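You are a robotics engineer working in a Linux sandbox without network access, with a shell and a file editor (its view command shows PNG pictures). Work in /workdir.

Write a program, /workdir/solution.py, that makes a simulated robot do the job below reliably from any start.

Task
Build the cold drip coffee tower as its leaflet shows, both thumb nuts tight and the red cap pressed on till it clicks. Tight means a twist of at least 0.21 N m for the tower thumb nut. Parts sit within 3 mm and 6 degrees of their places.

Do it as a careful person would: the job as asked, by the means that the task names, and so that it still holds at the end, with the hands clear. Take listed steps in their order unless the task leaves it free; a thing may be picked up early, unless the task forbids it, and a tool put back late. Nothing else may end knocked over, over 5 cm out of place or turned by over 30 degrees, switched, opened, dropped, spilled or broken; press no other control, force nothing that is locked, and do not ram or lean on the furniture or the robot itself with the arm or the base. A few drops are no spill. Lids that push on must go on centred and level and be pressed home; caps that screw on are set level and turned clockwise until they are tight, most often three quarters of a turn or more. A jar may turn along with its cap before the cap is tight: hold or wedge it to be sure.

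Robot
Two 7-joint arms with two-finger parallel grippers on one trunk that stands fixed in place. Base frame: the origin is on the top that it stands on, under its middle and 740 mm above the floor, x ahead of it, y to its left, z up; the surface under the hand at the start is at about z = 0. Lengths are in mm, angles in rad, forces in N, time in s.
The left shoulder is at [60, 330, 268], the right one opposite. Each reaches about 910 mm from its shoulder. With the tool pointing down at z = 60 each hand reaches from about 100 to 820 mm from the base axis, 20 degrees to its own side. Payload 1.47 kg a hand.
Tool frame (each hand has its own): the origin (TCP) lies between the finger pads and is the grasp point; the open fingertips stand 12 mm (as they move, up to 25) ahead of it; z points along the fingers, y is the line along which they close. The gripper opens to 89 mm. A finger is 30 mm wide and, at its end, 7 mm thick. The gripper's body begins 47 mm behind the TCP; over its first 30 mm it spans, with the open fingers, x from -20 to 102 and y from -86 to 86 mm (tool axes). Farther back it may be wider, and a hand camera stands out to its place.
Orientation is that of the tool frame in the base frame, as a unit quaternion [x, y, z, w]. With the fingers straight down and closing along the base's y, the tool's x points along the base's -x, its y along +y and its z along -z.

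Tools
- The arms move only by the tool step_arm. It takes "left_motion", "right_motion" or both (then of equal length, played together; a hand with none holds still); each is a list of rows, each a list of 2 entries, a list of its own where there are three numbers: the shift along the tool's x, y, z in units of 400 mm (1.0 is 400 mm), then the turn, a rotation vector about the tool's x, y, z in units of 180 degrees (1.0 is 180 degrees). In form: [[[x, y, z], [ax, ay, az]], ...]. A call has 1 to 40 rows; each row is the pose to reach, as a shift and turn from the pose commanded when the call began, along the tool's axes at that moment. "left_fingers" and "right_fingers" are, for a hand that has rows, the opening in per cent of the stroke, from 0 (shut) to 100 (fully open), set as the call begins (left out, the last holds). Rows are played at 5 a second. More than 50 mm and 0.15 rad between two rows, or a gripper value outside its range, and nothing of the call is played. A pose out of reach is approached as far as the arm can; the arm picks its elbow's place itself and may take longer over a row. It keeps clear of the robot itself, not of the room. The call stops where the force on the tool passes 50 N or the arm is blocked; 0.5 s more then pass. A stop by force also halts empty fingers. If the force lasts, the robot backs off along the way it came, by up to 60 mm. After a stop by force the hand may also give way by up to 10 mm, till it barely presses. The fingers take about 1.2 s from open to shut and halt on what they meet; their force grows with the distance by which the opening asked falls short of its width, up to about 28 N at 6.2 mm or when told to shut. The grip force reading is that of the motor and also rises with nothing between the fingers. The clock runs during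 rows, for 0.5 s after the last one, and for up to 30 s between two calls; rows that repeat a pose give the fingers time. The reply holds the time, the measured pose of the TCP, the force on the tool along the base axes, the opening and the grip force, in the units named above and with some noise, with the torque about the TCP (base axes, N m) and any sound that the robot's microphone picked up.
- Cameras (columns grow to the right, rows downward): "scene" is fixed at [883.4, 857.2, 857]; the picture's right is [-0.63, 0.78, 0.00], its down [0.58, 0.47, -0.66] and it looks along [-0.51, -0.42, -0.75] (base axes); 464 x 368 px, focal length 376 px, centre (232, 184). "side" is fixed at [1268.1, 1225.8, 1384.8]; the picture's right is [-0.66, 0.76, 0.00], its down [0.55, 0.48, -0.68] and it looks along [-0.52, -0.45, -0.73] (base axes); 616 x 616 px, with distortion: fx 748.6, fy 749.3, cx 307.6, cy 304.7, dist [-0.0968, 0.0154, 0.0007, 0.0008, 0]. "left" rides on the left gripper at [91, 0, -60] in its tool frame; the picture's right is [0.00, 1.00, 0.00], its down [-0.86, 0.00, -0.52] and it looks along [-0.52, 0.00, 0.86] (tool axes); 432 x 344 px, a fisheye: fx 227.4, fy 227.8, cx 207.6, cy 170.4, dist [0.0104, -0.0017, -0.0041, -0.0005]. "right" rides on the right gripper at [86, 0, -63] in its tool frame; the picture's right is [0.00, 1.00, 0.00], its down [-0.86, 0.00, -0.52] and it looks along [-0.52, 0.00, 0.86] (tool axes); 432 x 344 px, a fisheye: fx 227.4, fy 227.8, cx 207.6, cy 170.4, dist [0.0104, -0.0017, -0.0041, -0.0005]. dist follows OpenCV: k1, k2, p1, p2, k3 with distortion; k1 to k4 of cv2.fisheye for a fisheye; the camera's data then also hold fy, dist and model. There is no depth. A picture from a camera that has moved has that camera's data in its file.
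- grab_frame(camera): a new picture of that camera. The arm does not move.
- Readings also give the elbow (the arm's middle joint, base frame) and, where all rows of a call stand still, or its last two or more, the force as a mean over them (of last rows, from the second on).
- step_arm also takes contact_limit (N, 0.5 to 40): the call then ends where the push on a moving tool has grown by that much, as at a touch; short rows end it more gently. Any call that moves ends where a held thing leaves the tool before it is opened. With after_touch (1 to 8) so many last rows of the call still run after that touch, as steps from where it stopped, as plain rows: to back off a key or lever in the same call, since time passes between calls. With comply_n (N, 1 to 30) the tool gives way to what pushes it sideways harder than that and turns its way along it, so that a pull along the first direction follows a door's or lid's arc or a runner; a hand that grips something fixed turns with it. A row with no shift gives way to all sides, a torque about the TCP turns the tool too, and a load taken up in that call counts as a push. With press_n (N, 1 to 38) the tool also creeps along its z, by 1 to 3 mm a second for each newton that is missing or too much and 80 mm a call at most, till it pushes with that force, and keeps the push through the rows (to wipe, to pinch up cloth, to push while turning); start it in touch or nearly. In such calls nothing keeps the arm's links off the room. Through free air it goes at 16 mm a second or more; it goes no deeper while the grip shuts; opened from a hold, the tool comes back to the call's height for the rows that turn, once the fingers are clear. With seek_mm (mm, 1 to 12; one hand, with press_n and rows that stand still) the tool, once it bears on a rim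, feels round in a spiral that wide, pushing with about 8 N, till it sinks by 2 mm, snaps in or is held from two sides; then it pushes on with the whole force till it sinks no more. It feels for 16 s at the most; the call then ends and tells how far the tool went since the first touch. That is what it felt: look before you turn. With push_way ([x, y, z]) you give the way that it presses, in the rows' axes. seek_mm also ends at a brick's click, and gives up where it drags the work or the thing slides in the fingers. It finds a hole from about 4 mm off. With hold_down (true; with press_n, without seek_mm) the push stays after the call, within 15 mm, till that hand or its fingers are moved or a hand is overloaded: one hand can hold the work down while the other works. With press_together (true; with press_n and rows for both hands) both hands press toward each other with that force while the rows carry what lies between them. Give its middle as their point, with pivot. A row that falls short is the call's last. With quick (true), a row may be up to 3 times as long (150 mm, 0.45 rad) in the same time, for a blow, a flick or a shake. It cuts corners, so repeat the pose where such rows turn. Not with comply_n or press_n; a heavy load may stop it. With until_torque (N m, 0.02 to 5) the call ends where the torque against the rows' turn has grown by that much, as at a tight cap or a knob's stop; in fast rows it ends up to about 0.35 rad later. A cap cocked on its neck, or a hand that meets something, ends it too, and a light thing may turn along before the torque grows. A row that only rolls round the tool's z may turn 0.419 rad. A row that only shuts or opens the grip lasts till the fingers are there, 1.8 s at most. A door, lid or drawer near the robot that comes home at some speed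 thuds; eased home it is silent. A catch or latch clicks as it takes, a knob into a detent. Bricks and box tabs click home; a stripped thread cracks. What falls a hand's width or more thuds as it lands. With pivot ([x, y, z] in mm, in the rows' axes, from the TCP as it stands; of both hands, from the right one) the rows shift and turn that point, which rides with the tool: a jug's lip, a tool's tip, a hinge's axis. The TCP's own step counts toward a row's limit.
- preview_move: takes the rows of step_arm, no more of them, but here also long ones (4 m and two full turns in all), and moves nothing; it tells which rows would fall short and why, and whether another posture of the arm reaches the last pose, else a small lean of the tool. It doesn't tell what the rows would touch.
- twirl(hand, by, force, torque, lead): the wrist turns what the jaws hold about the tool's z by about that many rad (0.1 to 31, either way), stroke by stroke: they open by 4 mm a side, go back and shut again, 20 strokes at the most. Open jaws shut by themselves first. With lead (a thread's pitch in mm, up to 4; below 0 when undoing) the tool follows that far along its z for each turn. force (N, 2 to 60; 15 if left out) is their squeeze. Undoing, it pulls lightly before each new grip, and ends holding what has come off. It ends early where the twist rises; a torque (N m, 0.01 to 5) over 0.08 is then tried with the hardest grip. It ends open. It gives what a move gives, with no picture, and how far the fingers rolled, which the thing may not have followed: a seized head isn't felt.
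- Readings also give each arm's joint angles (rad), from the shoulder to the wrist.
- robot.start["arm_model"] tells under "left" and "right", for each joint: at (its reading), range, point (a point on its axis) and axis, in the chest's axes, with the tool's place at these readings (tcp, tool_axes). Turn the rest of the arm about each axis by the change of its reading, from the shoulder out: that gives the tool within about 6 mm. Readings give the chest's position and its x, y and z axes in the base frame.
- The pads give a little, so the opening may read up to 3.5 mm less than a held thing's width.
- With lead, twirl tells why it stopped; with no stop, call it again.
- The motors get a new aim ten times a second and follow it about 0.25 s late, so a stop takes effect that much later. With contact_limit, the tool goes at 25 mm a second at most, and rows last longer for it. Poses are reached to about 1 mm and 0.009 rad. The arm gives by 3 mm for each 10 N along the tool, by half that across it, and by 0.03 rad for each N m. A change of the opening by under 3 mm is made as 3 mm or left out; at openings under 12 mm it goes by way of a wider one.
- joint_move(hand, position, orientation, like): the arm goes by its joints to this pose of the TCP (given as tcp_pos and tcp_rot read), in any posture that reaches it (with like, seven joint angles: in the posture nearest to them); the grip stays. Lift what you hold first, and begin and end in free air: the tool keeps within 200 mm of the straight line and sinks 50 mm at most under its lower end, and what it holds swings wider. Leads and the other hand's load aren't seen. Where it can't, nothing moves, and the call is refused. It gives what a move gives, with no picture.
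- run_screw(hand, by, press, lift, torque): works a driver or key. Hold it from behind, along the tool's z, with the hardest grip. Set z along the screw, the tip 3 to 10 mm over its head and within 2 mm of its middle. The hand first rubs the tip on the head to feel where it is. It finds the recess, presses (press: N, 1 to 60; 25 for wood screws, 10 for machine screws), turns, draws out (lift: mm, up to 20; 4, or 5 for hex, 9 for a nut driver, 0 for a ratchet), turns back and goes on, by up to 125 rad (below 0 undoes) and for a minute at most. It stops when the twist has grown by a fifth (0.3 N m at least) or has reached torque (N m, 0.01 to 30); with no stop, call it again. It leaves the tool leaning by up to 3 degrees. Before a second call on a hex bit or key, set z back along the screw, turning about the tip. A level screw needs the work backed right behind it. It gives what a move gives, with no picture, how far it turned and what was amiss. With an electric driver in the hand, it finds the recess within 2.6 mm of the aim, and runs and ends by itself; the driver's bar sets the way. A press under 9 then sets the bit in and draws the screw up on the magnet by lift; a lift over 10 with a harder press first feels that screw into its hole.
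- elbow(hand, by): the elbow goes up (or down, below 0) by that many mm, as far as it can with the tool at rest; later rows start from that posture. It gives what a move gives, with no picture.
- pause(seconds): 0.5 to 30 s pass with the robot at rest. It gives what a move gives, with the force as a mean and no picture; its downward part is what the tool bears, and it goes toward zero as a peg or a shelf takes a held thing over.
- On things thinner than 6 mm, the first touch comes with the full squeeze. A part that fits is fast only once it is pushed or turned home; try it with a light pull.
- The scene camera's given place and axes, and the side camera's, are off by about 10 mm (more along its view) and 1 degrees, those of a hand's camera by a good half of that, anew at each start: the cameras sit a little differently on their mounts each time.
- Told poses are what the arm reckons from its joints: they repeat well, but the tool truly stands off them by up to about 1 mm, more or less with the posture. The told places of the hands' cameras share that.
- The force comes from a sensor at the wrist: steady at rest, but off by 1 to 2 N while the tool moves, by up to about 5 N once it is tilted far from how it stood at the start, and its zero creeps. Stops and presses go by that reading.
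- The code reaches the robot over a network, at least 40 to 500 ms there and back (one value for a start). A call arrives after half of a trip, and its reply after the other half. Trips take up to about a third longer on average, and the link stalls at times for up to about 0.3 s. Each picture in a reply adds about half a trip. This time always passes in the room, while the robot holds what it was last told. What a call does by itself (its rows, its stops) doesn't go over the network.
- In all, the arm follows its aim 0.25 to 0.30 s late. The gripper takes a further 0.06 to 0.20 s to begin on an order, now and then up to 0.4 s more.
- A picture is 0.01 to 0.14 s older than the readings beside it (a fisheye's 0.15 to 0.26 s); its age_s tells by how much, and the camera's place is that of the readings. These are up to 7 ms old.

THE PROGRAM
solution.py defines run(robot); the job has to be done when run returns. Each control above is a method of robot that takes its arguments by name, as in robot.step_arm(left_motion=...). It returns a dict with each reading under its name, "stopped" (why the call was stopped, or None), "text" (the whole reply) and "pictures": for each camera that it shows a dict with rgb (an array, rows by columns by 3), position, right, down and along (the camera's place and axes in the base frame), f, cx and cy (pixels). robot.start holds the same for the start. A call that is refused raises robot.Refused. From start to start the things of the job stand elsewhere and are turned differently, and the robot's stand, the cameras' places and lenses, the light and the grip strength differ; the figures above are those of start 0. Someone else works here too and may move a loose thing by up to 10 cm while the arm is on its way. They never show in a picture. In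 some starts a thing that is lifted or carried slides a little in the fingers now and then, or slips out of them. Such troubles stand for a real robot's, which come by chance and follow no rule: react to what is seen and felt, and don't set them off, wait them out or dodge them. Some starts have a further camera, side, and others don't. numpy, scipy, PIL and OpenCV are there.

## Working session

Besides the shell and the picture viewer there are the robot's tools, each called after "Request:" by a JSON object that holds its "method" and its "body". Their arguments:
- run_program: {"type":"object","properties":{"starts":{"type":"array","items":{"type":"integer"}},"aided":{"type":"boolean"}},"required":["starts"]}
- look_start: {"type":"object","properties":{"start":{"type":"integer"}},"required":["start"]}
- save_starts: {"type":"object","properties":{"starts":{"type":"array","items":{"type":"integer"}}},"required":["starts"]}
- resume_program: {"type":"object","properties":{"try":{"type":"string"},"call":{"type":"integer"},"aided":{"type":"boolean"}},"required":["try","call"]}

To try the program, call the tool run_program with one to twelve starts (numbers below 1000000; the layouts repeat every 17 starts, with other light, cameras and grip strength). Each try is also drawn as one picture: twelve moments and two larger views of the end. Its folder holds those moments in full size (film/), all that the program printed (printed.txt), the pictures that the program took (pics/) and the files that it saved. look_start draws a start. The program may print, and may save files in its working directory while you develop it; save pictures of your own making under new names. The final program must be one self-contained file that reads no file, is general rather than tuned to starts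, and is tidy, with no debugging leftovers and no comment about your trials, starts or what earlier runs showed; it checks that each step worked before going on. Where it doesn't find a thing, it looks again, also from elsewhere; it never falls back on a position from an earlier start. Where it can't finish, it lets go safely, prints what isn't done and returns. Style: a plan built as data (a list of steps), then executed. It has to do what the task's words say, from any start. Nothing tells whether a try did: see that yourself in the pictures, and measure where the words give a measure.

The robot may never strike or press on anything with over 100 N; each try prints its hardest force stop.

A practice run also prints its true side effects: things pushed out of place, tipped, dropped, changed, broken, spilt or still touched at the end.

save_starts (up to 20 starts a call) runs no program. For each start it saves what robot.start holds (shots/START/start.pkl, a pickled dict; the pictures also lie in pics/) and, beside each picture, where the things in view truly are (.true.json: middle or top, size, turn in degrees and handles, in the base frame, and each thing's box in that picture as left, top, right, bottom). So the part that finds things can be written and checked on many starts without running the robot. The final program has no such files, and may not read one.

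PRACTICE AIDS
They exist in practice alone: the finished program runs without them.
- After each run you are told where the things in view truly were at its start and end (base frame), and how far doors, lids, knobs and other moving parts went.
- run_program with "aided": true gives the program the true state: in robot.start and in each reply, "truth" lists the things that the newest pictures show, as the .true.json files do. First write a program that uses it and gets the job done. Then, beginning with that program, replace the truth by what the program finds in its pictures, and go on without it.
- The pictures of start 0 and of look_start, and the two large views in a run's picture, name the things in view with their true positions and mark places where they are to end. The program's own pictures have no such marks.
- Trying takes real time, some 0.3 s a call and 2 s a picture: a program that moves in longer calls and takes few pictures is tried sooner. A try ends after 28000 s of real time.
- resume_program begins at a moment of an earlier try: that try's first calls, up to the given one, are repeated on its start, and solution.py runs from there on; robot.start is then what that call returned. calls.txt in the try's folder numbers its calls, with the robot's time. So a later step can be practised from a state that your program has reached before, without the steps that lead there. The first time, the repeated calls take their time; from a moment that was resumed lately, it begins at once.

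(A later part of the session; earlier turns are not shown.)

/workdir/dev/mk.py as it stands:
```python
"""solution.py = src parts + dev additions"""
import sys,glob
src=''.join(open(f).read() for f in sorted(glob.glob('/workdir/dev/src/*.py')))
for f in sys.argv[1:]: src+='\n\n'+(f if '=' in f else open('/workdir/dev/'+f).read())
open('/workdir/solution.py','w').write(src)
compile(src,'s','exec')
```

```bash
cd /workdir && cat dev/devrun.py dev/rec.py && python dev/mk.py rec.py devrun.py
```

```text
np.set_printoptions(precision=1, suppress=True, linewidth=200)
_run=run; _carry=Builder.carry_out; STOP=None; SKIP=set(); _R=[None]; _B=[None]
def note(*a): open('notes.txt','a').write(' '.join(map(str,a))+'\n')
_KEY={'base':'base','carafe':'carafe','shelf':'shelf','cup':'cup','sieve':'sieve','spreader':'spreader','sleeve':'sleeve','nut':'nut','jar':'water jar','valve':'drip valve','lid':'lid','cap':'cap'}
def true_of(kind,p):
    for n,k,r in _R[0].log[::-1]:
        if n=='grab_frame':
            T=[t for t in r.get('truth',[]) if t['name'].endswith(_KEY[kind])]
            if not T: return '(no truth)'
            t=min(T,key=lambda t:np.linalg.norm(np.r_[t['centre'][:2],t['foot_top_z'][0]]-p)); return f"err {p-np.r_[t['centre'][:2],t['foot_top_z'][0]]} true z {t['foot_top_z'][0]} tilt {t['tilt']}"
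def _dump(tag,**k):
    B=_B[0].bench; P=lambda p:None if p is None else (p.p,p.R)
    with open('looks.pkl','ab') as f: pickle.dump(dict(tag=tag,n=_R[0].n,tower=[(t.kind,P(t.pose)) for t in B.tower],loose=[(t.kind,P(t.pose)) for t in B.loose],furniture=[(t.kind,P(t.pose)) for t in B.furniture],top=B.top,room=B.room,missing=list(B.missing),arms=[dict(mount=P(a.mount.pose),paint=a.mount.paint,hold=P(a.hold),load=a.load and B.loose.index(a.load) if a.load in B.loose else None,rest=a.rest) for a in B.arms],**k),f)
def _wrap(cls,name,say):
    f=getattr(cls,name)
    def g(self,*a,**k):
        if name in('inspect','sight_load','confirm','sight'): _dump(name)
        r=f(self,*a,**k); note('  ',_R[0].n,name,*say(self,r,*a)); return r
    setattr(cls,name,g)
_wrap(Builder,'inspect',lambda s,r,arm,part,*a:(part.kind,round(float(r[0]),2),'seen-thought',r[1].p-part.pose.p,true_of(part.kind,r[1].p)))
_wrap(Hands,'sight_load',lambda s,r,arm,*a:(round(float(r),2),'hold',arm.hold.p,'tilt',round(np.degrees(arm.load.pose.tilt),1),true_of(arm.load.kind,arm.load.pose.p)))
_wrap(Hands,'confirm',lambda s,r,arm,part:(arm.side,true_of(part.kind,part.pose.p)))
_wrap(Hands,'sight',lambda s,r,arm,step:('place-base',r.p-s.place_of(step).p,'base',true_of('base',s.bench.base.pose.p)))
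_wrap(Hands,'lower',lambda s,r,arm,*a:(round(float(r),1),'F',arm.read('contact_force')))
_wrap(Hands,'carry',lambda s,r,arm,*a:(arm.side,np.round(arm.q,1)))
def _co(self,step):
    R=self.bench.link.robot; _B[0]=self
    if STOP and str(step).startswith(STOP): raise Trouble('dev stop')
    note(f'== {R.n} {self.bench.link.reading["time_s"]:.0f}s {step}'); _dump('step',step=str(step))
    if step.kind in SKIP: return
    try: return _carry(self,step)
    except Trouble as e:
        print('GAVE UP',step,e)
        raise
        SKIP.update({'cup':['sieve','spreader'],'jar':['valve','lid','cap'],'valve':['cap'],'cap':['cap']}.get(step.kind,[]))
        if step.kind=='nut' and step.action=='set': SKIP.add('nut')
        self.empty_hands()
Builder.carry_out=_co
_print=print
def print(*a,**k):
    note('PRINT',_R[0].n,*a); _print(f'[{_R[0].n}]',*[str(x)[:170] for x in a],**k)
    if 'slipped' in str(a):
        _R[0].pause(seconds=3)
        for c in ('scene','left'): _R[0].grab_frame(camera=c)
def run(robot):
    _R[0]=Rec(robot)
    _run(_R[0])
import pickle, time as _time
REPLAY=None
class Rec:
    """development recorder; with REPLAY=(run folder, call) it feeds the logged replies first"""
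    def __init__(s, robot):
        s._r=robot; s.Refused=robot.Refused; s.old=[]; s.start=robot.start
        if REPLAY:
            log=[]
            with open(f'/workdir/runs/{REPLAY[0]}/log.pkl','rb') as f:
                while len(log)<=REPLAY[1]: log.append(pickle.load(f))
            s.start=log[0][2]; s.old=log[1:]
        s.log=[]; s.f=open('log.pkl','wb'); s.add(('start',{},s.start))
    def add(s,e): s.log.append((e[0],None,{'truth':e[2].get('truth',[])})); pickle.dump(e,s.f); s.f.flush()
    def __getattr__(s,name):
        f=getattr(s._r,name)
        def g(**kw):
            if s.old:
                n,k,r=s.old.pop(0)
                assert n==name,(n,name,len(s.log))
                if not s.old: print('---- live from here',flush=True)
            else:
                try: r=f(**kw)
                except s.Refused as e: r={'refused':str(e)}
            s.add((name,kw,r))
            if 'refused' in r: raise s.Refused(r['refused'])
            return r
        return g
    @property
    def n(s): return len(s.log)-1
```

Request:
{"method": "run_program", "body": {"starts": [187,189,194,195,197,200,201,188,190,191,192,193], "aided": true}}

```text
start 187: the program ran to its end; ended at 1122 s after 546 calls; force stops 0; side effects: none; picture: runs/029_start187/film.png
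truly, at the start (base frame, mm): drip tower base middle [332.0, 394.0, 106.0], turned 113.0 degrees; amber carafe middle [526.0, 121.0, 33.0], turned -77.0 degrees; tower shelf middle [122.0, 128.0, 6.0], turned -69.0 degrees; white filter cup middle [356.0, 179.0, 27.0], turned -52.0 degrees; stemmed sieve middle [410.0, 70.0, 32.0], turned 134.0 degrees; black drip spreader middle [474.0, -14.0, 8.0], turned 166.0 degrees; brass post sleeve middle [485.0, 339.0, 33.0], turned -158.0 degrees; brass post sleeve middle [469.0, 421.0, 33.0], turned 81.0 degrees; tower shelf middle [308.0, 728.0, 6.0], turned -123.0 degrees; clear water jar middle [475.0, 244.0, 34.0], turned 179.0 degrees; drip valve middle [488.0, 466.0, 44.0], turned 81.0 degrees; wooden jar lid middle [425.0, 576.0, 8.0], turned -65.0 degrees; tower thumb nut middle [207.0, 317.0, 8.0], turned 106.0 degrees; tower thumb nut middle [554.0, 406.0, 8.0], turned 29.0 degrees; red valve cap middle [454.0, 715.0, 8.0], turned 127.0 degrees
truly, at the end (base frame, mm): drip tower base middle [332.0, 394.0, 106.0], turned 113.0 degrees; amber carafe middle [333.0, 394.0, 53.0], turned -33.0 degrees; tower shelf middle [332.0, 394.0, 190.0], turned -68.0 degrees; white filter cup middle [332.0, 393.0, 119.0], turned -15.0 degrees; stemmed sieve middle [333.0, 393.0, 128.0], turned -143.0 degrees; black drip spreader middle [333.0, 393.0, 147.0], turned -142.0 degrees; brass post sleeve middle [305.0, 459.0, 151.0], turned -132.0 degrees; brass post sleeve middle [359.0, 329.0, 151.0], turned 75.0 degrees; tower shelf middle [332.0, 394.0, 112.0], turned -68.0 degrees; clear water jar middle [332.0, 394.0, 212.0], turned -158.0 degrees; drip valve middle [332.0, 394.0, 226.0], turned 58.0 degrees; wooden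 jar lid middle [332.0, 395.0, 248.0], turned -103.0 degrees; tower thumb nut middle [359.0, 329.0, 203.0], turned 93.0 degrees; tower thumb nut middle [305.0, 458.0, 203.0], turned 46.0 degrees; red valve cap middle [332.0, 394.0, 270.0], turned 92.0 degrees
[37] set the carafe: the carafe is not where it was
[546] The tower is built.

start 189: the program ran to its end; ended at 242 s after 112 calls; force stops 0; side effects: none; picture: runs/029_start189/film.png
truly, at the start (base frame, mm): drip tower base middle [303.0, 314.0, 106.0], turned 91.0 degrees; amber carafe middle [469.0, 355.0, 33.0], turned 87.0 degrees; tower shelf middle [509.0, 42.0, 6.0], turned 87.0 degrees; white filter cup middle [471.0, 233.0, 27.0], turned -121.0 degrees; stemmed sieve middle [169.0, 302.0, 32.0], turned 168.0 degrees; black drip spreader middle [386.0, -53.0, 8.0], turned -170.0 degrees; brass post sleeve middle [202.0, 219.0, 33.0], turned 166.0 degrees; brass post sleeve middle [206.0, 405.0, 33.0], turned -25.0 degrees; tower shelf middle [284.0, 567.0, 6.0], turned 175.0 degrees; clear water jar middle [435.0, 517.0, 34.0], turned 140.0 degrees; drip valve middle [536.0, 316.0, 44.0], turned 130.0 degrees; wooden jar lid middle [503.0, 779.0, 8.0], turned -63.0 degrees; tower thumb nut middle [413.0, 64.0, 8.0], turned -153.0 degrees; tower thumb nut middle [296.0, 706.0, 8.0], turned -56.0 degrees; red valve cap middle [373.0, 704.0, 8.0], turned -156.0 degrees
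truly, at the end (base frame, mm): drip tower base middle [303.0, 314.0, 106.0], turned 91.0 degrees; amber carafe middle [303.0, 313.0, 53.0], turned 103.0 degrees; tower shelf middle [509.0, 42.0, 6.0], turned 87.0 degrees; white filter cup middle [303.0, 314.0, 119.0], turned -166.0 degrees; stemmed sieve middle [169.0, 302.0, 32.0], turned 168.0 degrees; black drip spreader middle [386.0, -53.0, 8.0], turned -170.0 degrees; brass post sleeve middle [202.0, 219.0, 33.0], turned 166.0 degrees; brass post sleeve middle [206.0, 405.0, 33.0], turned -25.0 degrees; tower shelf middle [303.0, 314.0, 112.0], turned 91.0 degrees; clear water jar middle [435.0, 517.0, 34.0], turned 140.0 degrees; drip valve middle [536.0, 316.0, 44.0], turned 130.0 degrees; wooden jar lid middle [503.0, 779.0, 8.0], turned -63.0 degrees; tower thumb nut middle [413.0, 64.0, 8.0], turned -153.0 degrees; tower thumb nut middle [296.0, 706.0, 8.0], turned -56.0 degrees; red valve cap middle [373.0, 704.0, 8.0], turned -156.0 degrees; cold drip tower leaflet middle [36.0, 652.0, 133.0], turned 100.0 degrees
[104] set the sieve: no arm can set the sieve there
[104] set the sieve: no arm can set the sieve there
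[104] set the sieve: no arm can set the sieve there
[104] set the sieve: no arm can set the sieve there
[104] set the sieve: no arm can set the sieve there
[104] set the sieve: no arm can set the sieve there
[104] set the sieve: no arm can set the sieve there
[104] set the sieve: no arm can set the sieve there
[104] GAVE UP set the sieve gave up after 8 tries
[104] Stopped: gave up after 8 tries.
[112] Not done: set the sieve; set the spreader; set the sleeve on one post; set the sleeve on the other post; set the shelf; set the nut on one post; tighten the nut on one po

start 194: the program ran to its end; ended at 537 s after 239 calls; force stops 0; side effects: none; picture: runs/029_start194/film.png
truly, at the start (base frame, mm): drip tower base middle [532.0, 228.0, 106.0], turned 123.0 degrees; amber carafe middle [174.0, 261.0, 33.0], turned -62.0 degrees; tower shelf middle [-17.0, 169.0, 6.0], turned 36.0 degrees; white filter cup middle [272.0, -91.0, 27.0], turned 53.0 degrees; stemmed sieve middle [299.0, 17.0, 32.0], turned 105.0 degrees; black drip spreader middle [133.0, 158.0, 8.0], turned -49.0 degrees; brass post sleeve middle [199.0, 27.0, 33.0], turned 10.0 degrees; brass post sleeve middle [635.0, 315.0, 33.0], turned -99.0 degrees; tower shelf middle [557.0, 484.0, 6.0], turned -137.0 degrees; clear water jar middle [357.0, 350.0, 34.0], turned 0.0 degrees; drip valve middle [444.0, 382.0, 44.0], turned -104.0 degrees; wooden jar lid middle [461.0, 108.0, 8.0], turned -41.0 degrees; tower thumb nut middle [311.0, 127.0, 8.0], turned 46.0 degrees; tower thumb nut middle [221.0, 82.0, 8.0], turned -8.0 degrees; red valve cap middle [693.0, 390.0, 8.0], turned -23.0 degrees; cold drip tower leaflet middle [326.0, 602.0, 133.0], turned 53.0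 degrees
truly, at the end (base frame, mm): drip tower base middle [532.0, 228.0, 106.0], turned 123.0 degrees; amber carafe middle [532.0, 228.0, 53.0], turned -119.0 degrees; tower shelf middle [-17.0, 169.0, 6.0], turned 36.0 degrees; white filter cup middle [533.0, 228.0, 119.0], turned 116.0 degrees; stemmed sieve middle [533.0, 227.0, 128.0], turned 153.0 degrees; black drip spreader middle [532.0, 227.0, 148.0], turned -45.0 degrees; brass post sleeve middle [493.0, 287.0, 151.0], turned 71.0 degrees; brass post sleeve middle [570.0, 170.0, 151.0], turned -111.0 degrees; tower shelf middle [532.0, 228.0, 112.0], turned -57.0 degrees; clear water jar middle [357.0, 350.0, 34.0], turned 0.0 degrees; drip valve middle [444.0, 382.0, 44.0], turned -104.0 degrees; wooden jar lid middle [461.0, 108.0, 8.0], turned -41.0 degrees; tower thumb nut middle [311.0, 127.0, 8.0], turned 46.0 degrees; tower thumb nut middle [221.0, 82.0, 8.0], turned -8.0 degrees; red valve cap middle [693.0, 390.0, 8.0], turned -23.0 degrees; cold drip tower leaflet middle [326.0, 602.0, 133.0], turned 53.0 degrees
[43] set the carafe: there is no free path for the left arm
[228] set the shelf: there is no free path for the right arm
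[234] set the shelf: joint_move was refused: it found no way there; nothing moved
[234] set the shelf: there is no room to pass the shelf on
[234] set the shelf: there is no room to pass the shelf on
[234] set the shelf: there is no room to pass the shelf on
[234] set the shelf: there is no room to pass the shelf on
[234] set the shelf: there is no room to pass the shelf on
[234] set the shelf: there is no room to pass the shelf on
[234] GAVE UP set the shelf gave up after 8 tries
[234] Stopped: gave up after 8 tries.
[239] Not done: set the shelf; set the nut on one post; tighten the nut on one post; set the nut on the other post; tighten the nut on the other post; set the jar; set the valv

start 195: the program ran to its end; ended at 1142 s after 536 calls; force stops 0; side effects: none; picture: runs/029_start195/film.png
truly, at the start (base frame, mm): drip tower base middle [285.0, 299.0, 106.0], turned 43.0 degrees; amber carafe middle [149.0, 140.0, 33.0], turned -170.0 degrees; tower shelf middle [398.0, -65.0, 6.0], turned 18.0 degrees; white filter cup middle [397.0, 106.0, 27.0], turned -143.0 degrees; stemmed sieve middle [468.0, 313.0, 32.0], turned 139.0 degrees; black drip spreader middle [545.0, 120.0, 8.0], turned -37.0 degrees; brass post sleeve middle [262.0, 93.0, 33.0], turned 178.0 degrees; brass post sleeve middle [467.0, 461.0, 33.0], turned 32.0 degrees; tower shelf middle [339.0, 512.0, 6.0], turned -33.0 degrees; clear water jar middle [527.0, 599.0, 34.0], turned 63.0 degrees; drip valve middle [405.0, 786.0, 44.0], turned 29.0 degrees; wooden jar lid middle [541.0, 447.0, 8.0], turned -125.0 degrees; tower thumb nut middle [213.0, 479.0, 8.0], turned -22.0 degrees; tower thumb nut middle [332.0, 714.0, 8.0], turned -101.0 degrees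; red valve cap middle [466.0, 397.0, 8.0], turned 78.0 degrees; cold drip tower leaflet middle [43.0, 670.0, 133.0], turned 96.0 degrees
truly, at the end (base frame, mm): drip tower base middle [285.0, 299.0, 106.0], turned 43.0 degrees; amber carafe middle [286.0, 299.0, 53.0], turned -142.0 degrees; tower shelf middle [285.0, 300.0, 190.0], turned 43.0 degrees; white filter cup middle [285.0, 300.0, 119.0], turned -160.0 degrees; stemmed sieve middle [286.0, 299.0, 128.0], turned 93.0 degrees; black drip spreader middle [285.0, 299.0, 147.0], turned -54.0 degrees; brass post sleeve middle [234.0, 252.0, 151.0], turned -170.0 degrees; brass post sleeve middle [336.0, 347.0, 151.0], turned 13.0 degrees; tower shelf middle [285.0, 299.0, 112.0], turned -137.0 degrees; clear water jar middle [285.0, 299.0, 212.0], turned -14.0 degrees; drip valve middle [286.0, 299.0, 226.0], turned 117.0 degrees; wooden jar lid middle [286.0, 299.0, 248.0], turned 53.0 degrees; tower thumb nut middle [233.0, 252.0, 203.0], turned -30.0 degrees; tower thumb nut middle [336.0, 347.0, 203.0], turned -156.0 degrees; red valve cap middle [286.0, 299.0, 270.0], turned 1.0 degrees; cold drip tower leaflet middle [43.0, 670.0, 133.0], turned 96.0 degrees
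[536] The tower is built.

start 197: the program ran to its end; ended at 1021 s after 575 calls; force stops 0; side effects: none; picture: runs/029_start197/film.png
truly, at the start (base frame, mm): drip tower base middle [195.0, 2.0, 106.0], turned 174.0 degrees; amber carafe middle [319.0, -176.0, 33.0], turned -22.0 degrees; tower shelf middle [-49.0, -188.0, 6.0], turned 44.0 degrees; white filter cup middle [357.0, -84.0, 27.0], turned 5.0 degrees; stemmed sieve middle [241.0, -383.0, 32.0], turned 81.0 degrees; black drip spreader middle [394.0, -309.0, 8.0], turned 79.0 degrees; brass post sleeve middle [371.0, 96.0, 33.0], turned -48.0 degrees; brass post sleeve middle [322.0, 339.0, 33.0], turned 74.0 degrees; tower shelf middle [168.0, 255.0, 6.0], turned 90.0 degrees; clear water jar middle [296.0, 180.0, 34.0], turned -146.0 degrees; drip valve middle [348.0, -2.0, 44.0], turned -144.0 degrees; wooden jar lid middle [213.0, 438.0, 8.0], turned -172.0 degrees; tower thumb nut middle [179.0, -101.0, 8.0], turned 164.0 degrees; tower thumb nut middle [422.0, 210.0, 8.0], turned 112.0 degrees; red valve cap middle [356.0, 423.0, 8.0], turned 171.0 degrees
truly, at the end (base frame, mm): drip tower base middle [196.0, 3.0, 106.0], turned 174.0 degrees; amber carafe middle [196.0, 3.0, 53.0], turned 32.0 degrees; tower shelf middle [195.0, 4.0, 190.0], turned 173.0 degrees; white filter cup middle [196.0, 3.0, 119.0], turned 29.0 degrees; stemmed sieve middle [195.0, 4.0, 128.0], turned 178.0 degrees; black drip spreader middle [196.0, 4.0, 147.0], turned 147.0 degrees; brass post sleeve middle [265.0, -4.0, 151.0], turned -66.0 degrees; brass post sleeve middle [126.0, 11.0, 151.0], turned 2.0 degrees; tower shelf middle [196.0, 4.0, 112.0], turned 173.0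 degrees; clear water jar middle [197.0, 4.0, 212.0], turned -137.0 degrees; drip valve middle [196.0, 4.0, 226.0], turned -105.0 degrees; wooden jar lid middle [197.0, 4.0, 248.0], turned 62.0 degrees; tower thumb nut middle [265.0, -4.0, 203.0], turned -159.0 degrees; tower thumb nut middle [126.0, 11.0, 203.0], turned 131.0 degrees; red valve cap middle [196.0, 4.0, 270.0], turned 90.0 degrees
[575] The tower is built.

start 200: the program ran to its end; ended at 202 s after 83 calls; force stops 1, the hardest at 50 N; side effects: none; picture: runs/029_start200/film.png
truly, at the start (base frame, mm): drip tower base middle [406.0, 297.0, 106.0], turned -90.0 degrees; amber carafe middle [394.0, -118.0, 33.0], turned 157.0 degrees; tower shelf middle [195.0, 49.0, 6.0], turned -116.0 degrees; white filter cup middle [476.0, 131.0, 27.0], turned 8.0 degrees; stemmed sieve middle [340.0, -36.0, 32.0], turned 46.0 degrees; black drip spreader middle [466.0, -5.0, 8.0], turned -61.0 degrees; brass post sleeve middle [288.0, 254.0, 33.0], turned 56.0 degrees; brass post sleeve middle [404.0, 558.0, 33.0], turned 24.0 degrees; tower shelf middle [285.0, 672.0, 6.0], turned -112.0 degrees; clear water jar middle [222.0, 339.0, 34.0], turned -114.0 degrees; drip valve middle [506.0, 464.0, 44.0], turned -89.0 degrees; wooden jar lid middle [289.0, 496.0, 8.0], turned -56.0 degrees; tower thumb nut middle [506.0, 283.0, 8.0], turned -123.0 degrees; tower thumb nut middle [466.0, 613.0, 8.0], turned 132.0 degrees; red valve cap middle [441.0, 691.0, 8.0], turned -74.0 degrees; cold drip tower leaflet middle [43.0, 659.0, 133.0], turned 91.0 degrees
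truly, at the end (base frame, mm): drip tower base middle [406.0, 297.0, 106.0], turned -90.0 degrees; amber carafe middle [346.0, 97.0, 33.0], turned -75.0 degrees; tower shelf middle [195.0, 49.0, 6.0], turned -116.0 degrees; white filter cup middle [476.0, 131.0, 27.0], turned 8.0 degrees; stemmed sieve middle [340.0, -36.0, 32.0], turned 46.0 degrees; black drip spreader middle [466.0, -5.0, 8.0], turned -61.0 degrees; brass post sleeve middle [287.0, 236.0, 10.0], turned 2.0 degrees; brass post sleeve middle [404.0, 558.0, 33.0], turned 24.0 degrees; tower shelf middle [285.0, 672.0, 6.0], turned -112.0 degrees; clear water jar middle [222.0, 339.0, 34.0], turned -114.0 degrees; drip valve middle [506.0, 464.0, 44.0], turned -89.0 degrees; wooden jar lid middle [289.0, 496.0, 8.0], turned -56.0 degrees; tower thumb nut middle [506.0, 283.0, 8.0], turned -123.0 degrees; tower thumb nut middle [466.0, 613.0, 8.0], turned 132.0 degrees; red valve cap middle [441.0, 691.0, 8.0], turned -74.0 degrees; cold drip tower leaflet middle [43.0, 659.0, 133.0], turned 91.0 degrees
[45] set the carafe: the left hand did not get where it was sent (out of reach)
[48] set the carafe: the left hand did not get where it was sent (out of reach)
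[50] set the carafe: the left hand did not get where it was sent (out of reach)
[52] set the carafe: the left hand did not get where it was sent (out of reach)
[54] set the carafe: the left hand did not get where it was sent (stopped in row 10 (left hand): the force on the tool passed its limit at 50 N (the readings are from after th
[57] set the carafe: the left hand did not get where it was sent (out of reach)
[59] set the carafe: the left hand did not get where it was sent (out of reach)
[61] set the carafe: the left hand did not get where it was sent (out of reach)
[61] GAVE UP set the carafe gave up after 8 tries
[61] Stopped: gave up after 8 tries.
[74] While clearing the hands: the left hand did not get where it was sent (out of reach)
[83] Not done: set the carafe; set the shelf; set the cup; set the sieve; set the spreader; set the sleeve on one post; set the sleeve on the other post; set the shelf; set th

start 201: the program ran to its end; ended at 1067 s after 564 calls; force stops 0; side effects: none; picture: runs/029_start201/film.png
truly, at the start (base frame, mm): drip tower base middle [286.0, 296.0, 106.0], turned 17.0 degrees; amber carafe middle [479.0, 339.0, 33.0], turned -106.0 degrees; tower shelf middle [257.0, 147.0, 6.0], turned -6.0 degrees; white filter cup middle [410.0, 98.0, 27.0], turned 175.0 degrees; stemmed sieve middle [321.0, -17.0, 32.0], turned -93.0 degrees; black drip spreader middle [350.0, -139.0, 8.0], turned 124.0 degrees; brass post sleeve middle [472.0, 595.0, 33.0], turned 78.0 degrees; brass post sleeve middle [358.0, 711.0, 33.0], turned -62.0 degrees; tower shelf middle [211.0, 601.0, 6.0], turned 88.0 degrees; clear water jar middle [514.0, 213.0, 34.0], turned -66.0 degrees; drip valve middle [281.0, 464.0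, 44.0], turned 55.0 degrees; wooden jar lid middle [393.0, 631.0, 8.0], turned 138.0 degrees; tower thumb nut middle [205.0, 9.0, 8.0], turned 17.0 degrees; tower thumb nut middle [521.0, 518.0, 8.0], turned -125.0 degrees; red valve cap middle [440.0, 442.0, 8.0], turned -27.0 degrees
truly, at the end (base frame, mm): drip tower base middle [286.0, 295.0, 106.0], turned 17.0 degrees; amber carafe middle [286.0, 294.0, 53.0], turned -104.0 degrees; tower shelf middle [286.0, 295.0, 112.0], turned 16.0 degrees; white filter cup middle [287.0, 295.0, 119.0], turned 162.0 degrees; stemmed sieve middle [287.0, 295.0, 128.0], turned -76.0 degrees; black drip spreader middle [287.0, 295.0, 147.0], turned 141.0 degrees; brass post sleeve middle [219.0, 274.0, 151.0], turned 140.0 degrees; brass post sleeve middle [353.0, 315.0, 151.0], turned -125.0 degrees; tower shelf middle [286.0, 295.0, 190.0], turned 17.0 degrees; clear water jar middle [286.0, 296.0, 212.0], turned -124.0 degrees; drip valve middle [286.0, 295.0, 226.0], turned 41.0 degrees; wooden jar lid middle [286.0, 296.0, 248.0], turned 49.0 degrees; tower thumb nut middle [219.0, 275.0, 203.0], turned 75.0 degrees; tower thumb nut middle [353.0, 316.0, 203.0], turned -157.0 degrees; red valve cap middle [286.0, 295.0, 270.0], turned -86.0 degrees; cold drip tower leaflet middle [31.0, 684.0, 133.0], turned 89.0 degrees
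[564] The tower is built.

start 188: the program ran to its end; ended at 1312 s after 720 calls; force stops 0; side effects: none; picture: runs/029_start188/film.png
truly, at the start (base frame, mm): drip tower base middle [350.0, 310.0, 106.0], turned -87.0 degrees; amber carafe middle [235.0, 379.0, 33.0], turned 177.0 degrees; tower shelf middle [289.0, 96.0, 6.0], turned 78.0 degrees; white filter cup middle [464.0, -2.0, 27.0], turned -77.0 degrees; stemmed sieve middle [375.0, -57.0, 32.0], turned 177.0 degrees; black drip spreader middle [505.0, 241.0, 8.0], turned -123.0 degrees; brass post sleeve middle [492.0, 568.0, 33.0], turned 162.0 degrees; brass post sleeve middle [385.0, 84.0, 33.0], turned 103.0 degrees; tower shelf middle [240.0, 563.0, 6.0], turned -75.0 degrees; clear water jar middle [427.0, 491.0, 34.0], turned -112.0 degrees; drip valve middle [463.0, 405.0, 44.0], turned -148.0 degrees; wooden jar lid middle [425.0, 724.0, 8.0], turned -95.0 degrees; tower thumb nut middle [162.0, 276.0, 8.0], turned -110.0 degrees; tower thumb nut middle [529.0, 425.0, 8.0], turned -178.0 degrees; red valve cap middle [395.0, 624.0, 8.0], turned 122.0 degrees
truly, at the end (base frame, mm): drip tower base middle [350.0, 310.0, 106.0], turned -88.0 degrees; amber carafe middle [351.0, 310.0, 53.0], turned -178.0 degrees; tower shelf middle [351.0, 310.0, 112.0], turned -88.0 degrees; white filter cup middle [351.0, 310.0, 119.0], turned -44.0 degrees; stemmed sieve middle [352.0, 309.0, 128.0], turned -135.0 degrees; black drip spreader middle [351.0, 310.0, 147.0], turned -151.0 degrees; brass post sleeve middle [347.0, 379.0, 151.0], turned 53.0 degrees; brass post sleeve middle [353.0, 240.0, 151.0], turned 120.0 degrees; tower shelf middle [350.0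, 310.0, 190.0], turned -88.0 degrees; clear water jar middle [351.0, 311.0, 212.0], turned -139.0 degrees; drip valve middle [352.0, 311.0, 226.0], turned -161.0 degrees; wooden jar lid middle [351.0, 310.0, 248.0], turned -148.0 degrees; tower thumb nut middle [353.0, 240.0, 203.0], turned -127.0 degrees; tower thumb nut middle [347.0, 380.0, 203.0], turned 102.0 degrees; red valve cap middle [352.0, 311.0, 270.0], turned 50.0 degrees
[44] set the carafe: the carafe is not where it was
[79] set the carafe: the left hand did not get where it was sent (out of reach)
[258] set the sleeve on the other post: the sleeve slipped out of the fingers
[327] set the sleeve on the other post: the sleeve slipped out of the fingers
[720] The tower is built.

start 190: the simulator could not run this start; take another

start 191: the program ran to its end; ended at 1523 s after 846 calls; force stops 0; side effects: none; picture: runs/029_start191/film.png
truly, at the start (base frame, mm): drip tower base middle [263.0, 292.0, 106.0], turned -156.0 degrees; amber carafe middle [213.0, 444.0, 33.0], turned -164.0 degrees; tower shelf middle [123.0, 122.0, 6.0], turned -173.0 degrees; white filter cup middle [284.0, 37.0, 27.0], turned -81.0 degrees; stemmed sieve middle [450.0, 364.0, 32.0], turned -34.0 degrees; black drip spreader middle [411.0, 60.0, 8.0], turned -88.0 degrees; brass post sleeve middle [494.0, 526.0, 33.0], turned 75.0 degrees; brass post sleeve middle [481.0, 634.0, 33.0], turned -55.0 degrees; tower shelf middle [328.0, 595.0, 6.0], turned -5.0 degrees; clear water jar middle [486.0, 211.0, 34.0], turned -164.0 degrees; drip valve middle [261.0, 714.0, 44.0], turned 40.0 degrees; wooden jar lid middle [521.0, 753.0, 8.0], turned -156.0 degrees; tower thumb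 nut middle [332.0, 152.0, 8.0], turned 179.0 degrees; tower thumb nut middle [517.0, 466.0, 8.0], turned 147.0 degrees; red valve cap middle [265.0, 520.0, 8.0], turned 141.0 degrees; cold drip tower leaflet middle [58.0, 730.0, 133.0], turned 95.0 degrees
truly, at the end (base frame, mm): drip tower base middle [263.0, 292.0, 106.0], turned -156.0 degrees; amber carafe middle [263.0, 291.0, 53.0], turned 160.0 degrees; tower shelf middle [262.0, 293.0, 112.0], turned -156.0 degrees; white filter cup middle [262.0, 293.0, 119.0], turned -171.0 degrees; stemmed sieve middle [262.0, 294.0, 128.0], turned -84.0 degrees; black drip spreader middle [263.0, 293.0, 147.0], turned -64.0 degrees; brass post sleeve middle [199.0, 263.0, 151.0], turned -1.0 degrees; brass post sleeve middle [327.0, 321.0, 151.0], turned -122.0 degrees; tower shelf middle [263.0, 292.0, 190.0], turned -156.0 degrees; clear water jar middle [264.0, 292.0, 212.0], turned -169.0 degrees; drip valve middle [263.0, 292.0, 226.0], turned -41.0 degrees; wooden jar lid middle [263.0, 293.0, 248.0], turned 123.0 degrees; tower thumb nut middle [199.0, 263.0, 203.0], turned -178.0 degrees; tower thumb nut middle [326.0, 321.0, 203.0], turned 106.0 degrees; red valve cap middle [263.0, 292.0, 270.0], turned 58.0 degrees; cold drip tower leaflet middle [58.0, 730.0, 133.0], turned 95.0 degrees
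[44] set the carafe: the carafe is not where it was
[138] set the cup: the cup slipped out of the fingers
[227] set the cup: the cup slipped out of the fingers
[846] The tower is built.

start 192: the program ran to its end; ended at 1409 s after 698 calls; force stops 0; side effects: none; picture: runs/029_start192/film.png
truly, at the start (base frame, mm): drip tower base middle [313.0, 115.0, 106.0], turned -175.0 degrees; amber carafe middle [364.0, 0.0, 33.0], turned 177.0 degrees; tower shelf middle [216.0, -191.0, 6.0], turned -93.0 degrees; white filter cup middle [138.0, -47.0, 27.0], turned 96.0 degrees; stemmed sieve middle [330.0, -94.0, 32.0], turned 165.0 degrees; black drip spreader middle [333.0, -226.0, 8.0], turned 170.0 degrees; brass post sleeve middle [303.0, 316.0, 33.0], turned 77.0 degrees; brass post sleeve middle [304.0, -9.0, 33.0], turned 171.0 degrees; tower shelf middle [246.0, 461.0, 6.0], turned -103.0 degrees; clear water jar middle [147.0, 48.0, 34.0], turned 56.0 degrees; drip valve middle [191.0, 588.0, 44.0], turned -4.0 degrees; wooden jar lid middle [150.0, 234.0, 8.0], turned -110.0 degrees; tower thumb nut middle [312.0, -295.0, 8.0], turned -1.0 degrees; tower thumb nut middle [54.0, 181.0, 8.0], turned 123.0 degrees; red valve cap middle [375.0, 438.0, 8.0], turned 144.0 degrees
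truly, at the end (base frame, mm): drip tower base middle [313.0, 115.0, 106.0], turned -175.0 degrees; amber carafe middle [313.0, 115.0, 53.0], turned 137.0 degrees; tower shelf middle [313.0, 115.0, 190.0], turned 5.0 degrees; white filter cup middle [315.0, 115.0, 119.0], turned 131.0 degrees; stemmed sieve middle [314.0, 116.0, 128.0], turned -176.0 degrees; black drip spreader middle [314.0, 116.0, 147.0], turned -171.0 degrees; brass post sleeve middle [383.0, 121.0, 151.0], turned 43.0 degrees; brass post sleeve middle [244.0, 109.0, 151.0], turned 102.0 degrees; tower shelf middle [314.0, 115.0, 112.0], turned -175.0 degrees; clear water jar middle [314.0, 115.0, 212.0], turned 91.0 degrees; drip valve middle [315.0, 115.0, 226.0], turned -104.0 degrees; wooden jar lid middle [315.0, 115.0, 248.0], turned 14.0 degrees; tower thumb nut middle [383.0, 121.0, 203.0], turned 27.0 degrees; tower thumb nut middle [243.0, 109.0, 203.0], turned 168.0 degrees; red valve cap middle [315.0, 115.0, 270.0], turned 75.0 degrees
[74] set the shelf: the shelf is not where it was
[224] set the sleeve on one post: joint_move was refused: it found no way there; nothing moved
[238] set the sleeve on one post: the sleeve is not where it was
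[698] The tower is built.

start 193: the program ran to its end; ended at 1279 s after 606 calls; force stops 0; side effects: none; picture: runs/029_start193/film.png
truly, at the start (base frame, mm): drip tower base middle [267.0, 394.0, 106.0], turned -9.0 degrees; amber carafe middle [379.0, 143.0, 33.0], turned 176.0 degrees; tower shelf middle [88.0, 187.0, 6.0], turned 146.0 degrees; white filter cup middle [521.0, 60.0, 27.0], turned 17.0 degrees; stemmed sieve middle [417.0, 272.0, 32.0], turned 159.0 degrees; black drip spreader middle [279.0, 180.0, 8.0], turned -4.0 degrees; brass post sleeve middle [341.0, 258.0, 33.0], turned 20.0 degrees; brass post sleeve middle [454.0, 568.0, 33.0], turned -66.0 degrees; tower shelf middle [312.0, 564.0, 6.0], turned -154.0 degrees; clear water jar middle [287.0, 707.0, 34.0], turned -104.0 degrees; drip valve middle [396.0, 752.0, 44.0], turned -170.0 degrees; wooden jar lid middle [473.0, 697.0, 8.0], turned -81.0 degrees; tower thumb nut middle [387.0, 69.0, 8.0], turned 102.0 degrees; tower thumb nut middle [439.0, 393.0, 8.0], turned -140.0 degrees; red valve cap middle [522.0, 419.0, 8.0], turned -32.0 degrees
truly, at the end (base frame, mm): drip tower base middle [267.0, 394.0, 106.0], turned -9.0 degrees; amber carafe middle [268.0, 393.0, 53.0], turned -132.0 degrees; tower shelf middle [268.0, 394.0, 190.0], turned -9.0 degrees; white filter cup middle [268.0, 394.0, 119.0], turned 157.0 degrees; stemmed sieve middle [267.0, 393.0, 128.0], turned -164.0 degrees; black drip spreader middle [267.0, 394.0, 147.0], turned 62.0 degrees; brass post sleeve middle [337.0, 384.0, 151.0], turned 40.0 degrees; brass post sleeve middle [198.0, 405.0, 151.0], turned 91.0 degrees; tower shelf middle [267.0, 394.0,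 112.0], turned -9.0 degrees; clear water jar middle [268.0, 394.0, 212.0], turned -114.0 degrees; drip valve middle [268.0, 394.0, 226.0], turned -165.0 degrees; wooden jar lid middle [268.0, 394.0, 248.0], turned -75.0 degrees; tower thumb nut middle [198.0, 405.0, 203.0], turned -177.0 degrees; tower thumb nut middle [337.0, 383.0, 203.0], turned -126.0 degrees; red valve cap middle [268.0, 394.0, 270.0], turned 5.0 degrees
[606] The tower is built.
```

```bash
cd /workdir && cat dev/src/00_head.py dev/src/10_kin.py
```

```text
"""Builds the cold drip coffee tower of the leaflet with a two-armed robot.

Lengths are in mm, angles in rad, forces in N; places are in the base frame unless said otherwise.
"""
import copy
import functools
import itertools
from dataclasses import dataclass, field, replace

import cv2
import numpy as np
from scipy.spatial.transform import Rotation

HANDS = ("left", "right")
UP = np.array([0.0, 0.0, 1.0])
FLAT = np.array([1.0, 1.0, 0.0])


class Trouble(Exception):
    """A step did not go as planned."""


class Slip(Trouble):
    """The held part has left the fingers."""


class Lost(Trouble):
    """A part is nowhere on the table."""


# ---------------------------------------------------------------- geometry

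def unit(v):
    return v / np.maximum(np.linalg.norm(v, axis=-1, keepdims=True), 1e-12)


def wrap(angle, period=2 * np.pi):
    return (angle + period / 2) % period - period / 2


def heading(angle):
    return np.array([np.cos(angle), np.sin(angle), 0.0])


def turn(vector):
    return Rotation.from_rotvec(vector).as_matrix()


def turn_of(matrix):
    return Rotation.from_matrix(matrix).as_rotvec()


def spin(axis, angles):
    """Rotation matrices about one axis for an array of angles."""
    k = np.cross(np.eye(3), axis)
    angles = np.asarray(angles, float)[..., None, None]
    return np.eye(3) + np.sin(angles) * k + (1 - np.cos(angles)) * (k @ k)


def angle_about(axis, a, b):
    """The angle that turns a into b about axis."""
    along = (a * axis).sum(-1) * (b * axis).sum(-1)
    return np.arctan2((np.cross(a, b) * axis).sum(-1), (a * b).sum(-1) - along)


@dataclass(frozen=True)
class Pose:
    p: np.ndarray
    R: np.ndarray = field(default_factory=lambda: np.eye(3))

    def __matmul__(self, other):
        return Pose(self.p + self.R @ other.p, self.R @ other.R)

    def __call__(self, points):
        return np.asarray(points) @ self.R.T + self.p

    def inv(self):
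        return Pose(-self.R.T @ self.p, self.R.T)

    def shifted(self, by):
        return Pose(self.p + by, self.R)

    def raised(self, dz):
        return self.shifted(dz * UP)

    def toward(self, other, share):
        return Pose(self.p + share * (other.p - self.p), self.R @ turn(share * turn_of(self.R.T @ other.R)))

    @property
    def yaw(self):
        return np.arctan2(self.R[1, 0], self.R[0, 0])

    @property
    def tilt(self):
        return np.arccos(np.clip(self.R[2, 2], -1, 1))


ORIGIN = Pose(np.zeros(3))


def stepped(poses, step):
    """Poses that follow the first one along straight lines through the others, no more than a step apart."""
    lengths = [max(np.linalg.norm(b.p - a.p) / step, np.linalg.norm(turn_of(a.R.T @ b.R)) / 0.13) + 1e-6
               for a, b in zip(poses, poses[1:])]
    marks = np.r_[0, np.cumsum(lengths)]
    places = np.interp(np.linspace(0, marks[-1], int(marks[-1]) + 2)[1:], marks, np.arange(len(poses)))
    legs = np.minimum(places.astype(int), len(poses) - 2)
    return [poses[k].toward(poses[k + 1], place - k) for k, place in zip(legs, places)]


def upright(x, y, z=0.0, yaw=0.0):
    return Pose(np.array([x, y, z], float), spin(UP, yaw))


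def fingers_down(yaw, pitch=0.0):
    """Tool axes with the camera's side toward yaw, pitched about the closing line."""
    return spin(UP, yaw) @ np.diag([1.0, -1.0, -1.0]) @ spin(heading(np.pi / 2), pitch)


# ---------------------------------------------------------------- the robot's shape

WIDEST = 88.8
SWIVELS = np.array([0] + [side * size for size in (.15, .35, .6, .9, 1.2, 1.6, 2, 2.3, 2.55, 2.75) for side in (1, -1)])
SHY = np.array([0.08, 0.08, 0.08, 0.1, 0.08, 0.08, 0.4])    # how far the joints stay from the ends of their ranges
PLUMB = 0.09    # with the second joint nearer to zero than this, the first and the third cannot be steered apart

# Balls (x, y, z, radius) that cover the left arm's links, from the shoulder, with all joints at zero.
LINK_BALLS = {
    0: [(0, 0, -55, 50), (0, 8, 0, 54)],
    1: [(0, -72, 0, 54), (0, -82, 55, 48), (0, -72, 112, 52), (0, -12, 125, 56), (0, 0, 190, 48)],
    2: [(8, -5, 235, 50), (30, -15, 270, 52), (52, -22, 293, 52)],
    3: [(52, 55, 293, 50), (17, 60, 330, 48), (-15, 45, 375, 50), (-25, 5, 411, 48), (-25, 0, 456, 42)],
    4: [(-25, 5, 501, 44), (-25, 38, 541, 44), (-25, 60, 586, 38), (-25, 55, 635, 42)],
    5: [(-25, -5, 635, 46), (-62, 0, 640, 46), (-101, 0, 650, 48), (-101, 0, 701, 42)],
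}


def fingertip(opening):
    """How far the fingertips stand ahead of the TCP at this opening."""
    return np.sqrt(55.0 ** 2 - (opening / 2 - 8.94) ** 2) - 30.04


def finger_balls(opening):
    tip, half = fingertip(opening), opening / 2
    knuckle = np.array([np.interp(opening, [0, 25, 62, 89], v) for v in ([47, 59, 74, 83], [-42, -45, -56, -68])])
    root = np.array([half + 13, tip - 45])
    balls = [(x, half + 3.5, tip - dz, 3.5) for x in (-12.5, -4, 4, 12.5) for dz in (3.5, 9)]
    balls += [(x, half + 6.5, tip - dz, 6.5) for x in (-9.5, 0, 9.5) for dz in (17, 28, 39)]
    balls += [(0, *(root + share * (knuckle - root)), 10) for share in (0.2, 0.6, 1)]
    return np.array([(x, side * y, z, r) for x, y, z, r in balls for side in (-1, 1)])


PALM_BALLS = np.array(
    [(x, side * y, z, r) for side in (-1, 1) for x, y, z, r in
     [(-13, 44, -55, 8), (21, 44, -55, 8), (4, 28, -71, 25), (2, 22, -100, 32), (0, 12, -130, 39), (0, 12, -160, 40)]]
    + [(4, 0, -71, 25), (-45, 0, -92, 22), (-45, 0, -111, 22),
       (45, 0, -118, 9), (58, 0, -110, 9), (71, 0, -101, 9), (92, 0, -80, 27)], float)


def hand_balls(opening):
    return np.vstack([finger_balls(opening), PALM_BALLS])


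class Chain:
    """Kinematics of one arm, with the three shoulder axes meeting in a point."""

    def __init__(self, model, chest):
        points, axes = np.array(model["point"]), unit(np.array(model["axis"]))
        tool = Pose(np.array(model["tcp"]), Rotation.from_matrix(np.array(model["tool_axes"]).T).as_matrix())
        for j in range(6, -1, -1):
            back = spin(axes[j], -model["at"][j])
            undo = Pose(points[j] - back @ points[j], back)
            points[j + 1:], axes[j + 1:], tool = undo(points[j + 1:]), axes[j + 1:] @ back.T, undo @ tool
        self.points, self.axes, self.tool = chest(points), axes @ chest.R.T, chest @ tool
        self.low, self.high = np.array(model["range"]).T + [SHY, -SHY]
        self.shoulder, self.elbow, self.wrist = self.points[[1, 3, 5]]
        mirror = [1, np.sign(self.shoulder[1]), 1, 1]
        self.links = {j: np.array(b) * mirror + [*self.shoulder, 0] for j, b in LINK_BALLS.items()}

    def frames(self, q):
        """Rotation and shift of every link and of the tool, for rows of joint angles."""
        R, t, out = np.eye(3)[None], np.zeros((1, 3)), []
        for j in range(7):
            step = spin(self.axes[j], q[:, j])
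            t = t + (R @ (self.points[j] - step @ self.points[j])[..., None])[..., 0]
            R = R @ step
            out.append((R, t))
        return out + [(R @ self.tool.R, t + R @ self.tool.p)]

    def pose(self, q):
        R, t = self.frames(np.asarray(q, float)[None])[-1]
        return Pose(t[0], R[0])

    def balls(self, q, hand):
        """Balls of the links and balls of the hand (given in tool axes), for rows of joint angles."""
        frames = self.frames(q)

        def carried(balls, R, t):
            centres = balls[:, :3] @ R.transpose(0, 2, 1) + t[:, None]
            return np.concatenate([centres, np.broadcast_to(balls[:, 3:], (*centres.shape[:2], 1))], 2)

        return np.concatenate([carried(b, *frames[j]) for j, b in self.links.items()], 1), carried(hand, *frames[-1])

    def apart(self, a, b):
        """How far the elbow, the forearm and the hand stand from each other at most, in two postures or rows of them."""
        a, b = (np.concatenate(self.balls(np.atleast_2d(q), PALM_BALLS[-1:]), 1)[:, 6:] for q in (a, b))
        return np.linalg.norm(a - b, axis=2).max(1)

    def solve(self, pose, swivels=SWIVELS):
        """Elbow-up postures for a tool pose and, for each, how far its wrist is swung out of the arm's plane."""
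        a, rest = self.axes, self.tool.inv()
        whole = pose @ rest
        roll = whole.R @ a[6]
        inward = (self.shoulder - pose.p) * FLAT
        inward -= UP * (inward @ roll) / roll[2] if abs(roll[2]) > 0.2 else 0
        q7 = wrap(angle_about(roll, inward, whole.R @ (self.wrist - self.points[6])) + swivels)
        undo = spin(a[6], -q7)
        R6 = whole.R @ undo
        reach = whole(self.points[6] + undo @ (self.wrist - self.points[6])) - self.shoulder
        span = np.linalg.norm(reach, axis=1)

        upper, fore = self.shoulder - self.elbow, self.wrist - self.elbow
        lu, lf = np.linalg.norm(upper), np.linalg.norm(fore)
        cosine = (lu ** 2 + lf ** 2 - span ** 2) / (2 * lu * lf)
        q4 = (angle_about(a[3], fore, upper) - np.arccos(np.clip(cosine, -1, 1))) % (2 * np.pi)
        R4 = spin(a[3], q4)
        reach0, axis0 = unit(R4 @ fore - upper), R4 @ a[4]

        e1, hinge = unit(reach), R6 @ a[5]
        along, lean = (reach0 * axis0).sum(1), (hinge * e1).sum(1)
        e2 = unit(hinge - lean[:, None] * e1)
        across = -along * lean / np.sqrt(np.maximum(1 - lean ** 2, 1e-9))
        left_over = 1 - along ** 2 - across ** 2
        e3 = np.cross(e1, e2)
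        e3 *= -np.sign(along * e3[:, 2])[:, None]
        axis = along[:, None] * e1 + across[:, None] * e2 + np.sqrt(np.maximum(left_over, 0))[:, None] * e3

        def triad(u, v):
            n = unit(np.cross(u, v))
            return np.stack([u, n, np.cross(u, n)], 2)

        R3 = triad(e1, axis) @ triad(reach0, axis0).transpose(0, 2, 1)
        R56 = (R3 @ R4).transpose(0, 2, 1) @ R6
        q5 = angle_about(a[4], a[5], R56 @ a[5])
        q6 = angle_about(a[5], a[6], (spin(a[4], -q5) @ R56) @ a[6])
        q6 = wrap(q6 - (self.low[5] + self.high[5]) / 2) + (self.low[5] + self.high[5]) / 2
        postures, limb = [], R3 @ a[2]
        for side in (1, -1):
            q2 = side * np.arccos(np.clip(limb @ a[2], -1, 1))
            R2 = spin(a[1], q2)
            q1 = angle_about(a[0], R2 @ a[2], limb)
            q3 = angle_about(a[2], a[1], (spin(a[0], q1) @ R2).transpose(0, 2, 1) @ R3 @ a[1])
            postures.append(np.stack([q1, q2, q3, q4, q5, q6, q7], 1))
        q = np.vstack(postures)
        fine = np.tile((np.abs(cosine) < 1) & (left_over > 0), 2) & (self.slack(q) > 0) & (np.abs(q[:, 1]) > PLUMB)
        return q[fine], np.tile(swivels, 2)[fine]

    def slack(self, q):
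        """The least distance of a joint from the ends of its range."""
        return np.minimum(q - self.low, self.high - q).min(-1)

    def pursue(self, q, p, R):
        """Takes rows of joint angles to tool poses nearby with the least motion; also tells which get there."""
        for _ in range(3):
            *links, (tool_R, tool_p) = self.frames(q)
            axes = np.stack([link_R @ axis for (link_R, _), axis in zip(links, self.axes)], 1)
            points = np.stack([link_R @ point + t for (link_R, t), point in zip(links, self.points)], 1)
            rates = np.concatenate([np.cross(axes, tool_p[:, None] - points) / 300, axes], 2)
            miss = np.hstack([(p - tool_p) / 300, turn_of(R @ tool_R.transpose(0, 2, 1))])
            q = q + (rates @ np.linalg.solve(rates.transpose(0, 2, 1) @ rates + 1e-4 * np.eye(6), miss[..., None]))[..., 0]
        return q, np.linalg.norm(miss, axis=1) < 0.003

    def follow(self, q, poses):
        """The postures along a run of tool poses, as far as these are in reach."""
        q, out = np.array([q], float), []
        for pose in poses:
            q, there = self.pursue(q, pose.p, pose.R)
            if not there[0]:
                break
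            out.append(q)
        return np.reshape(out, (-1, 7))
```

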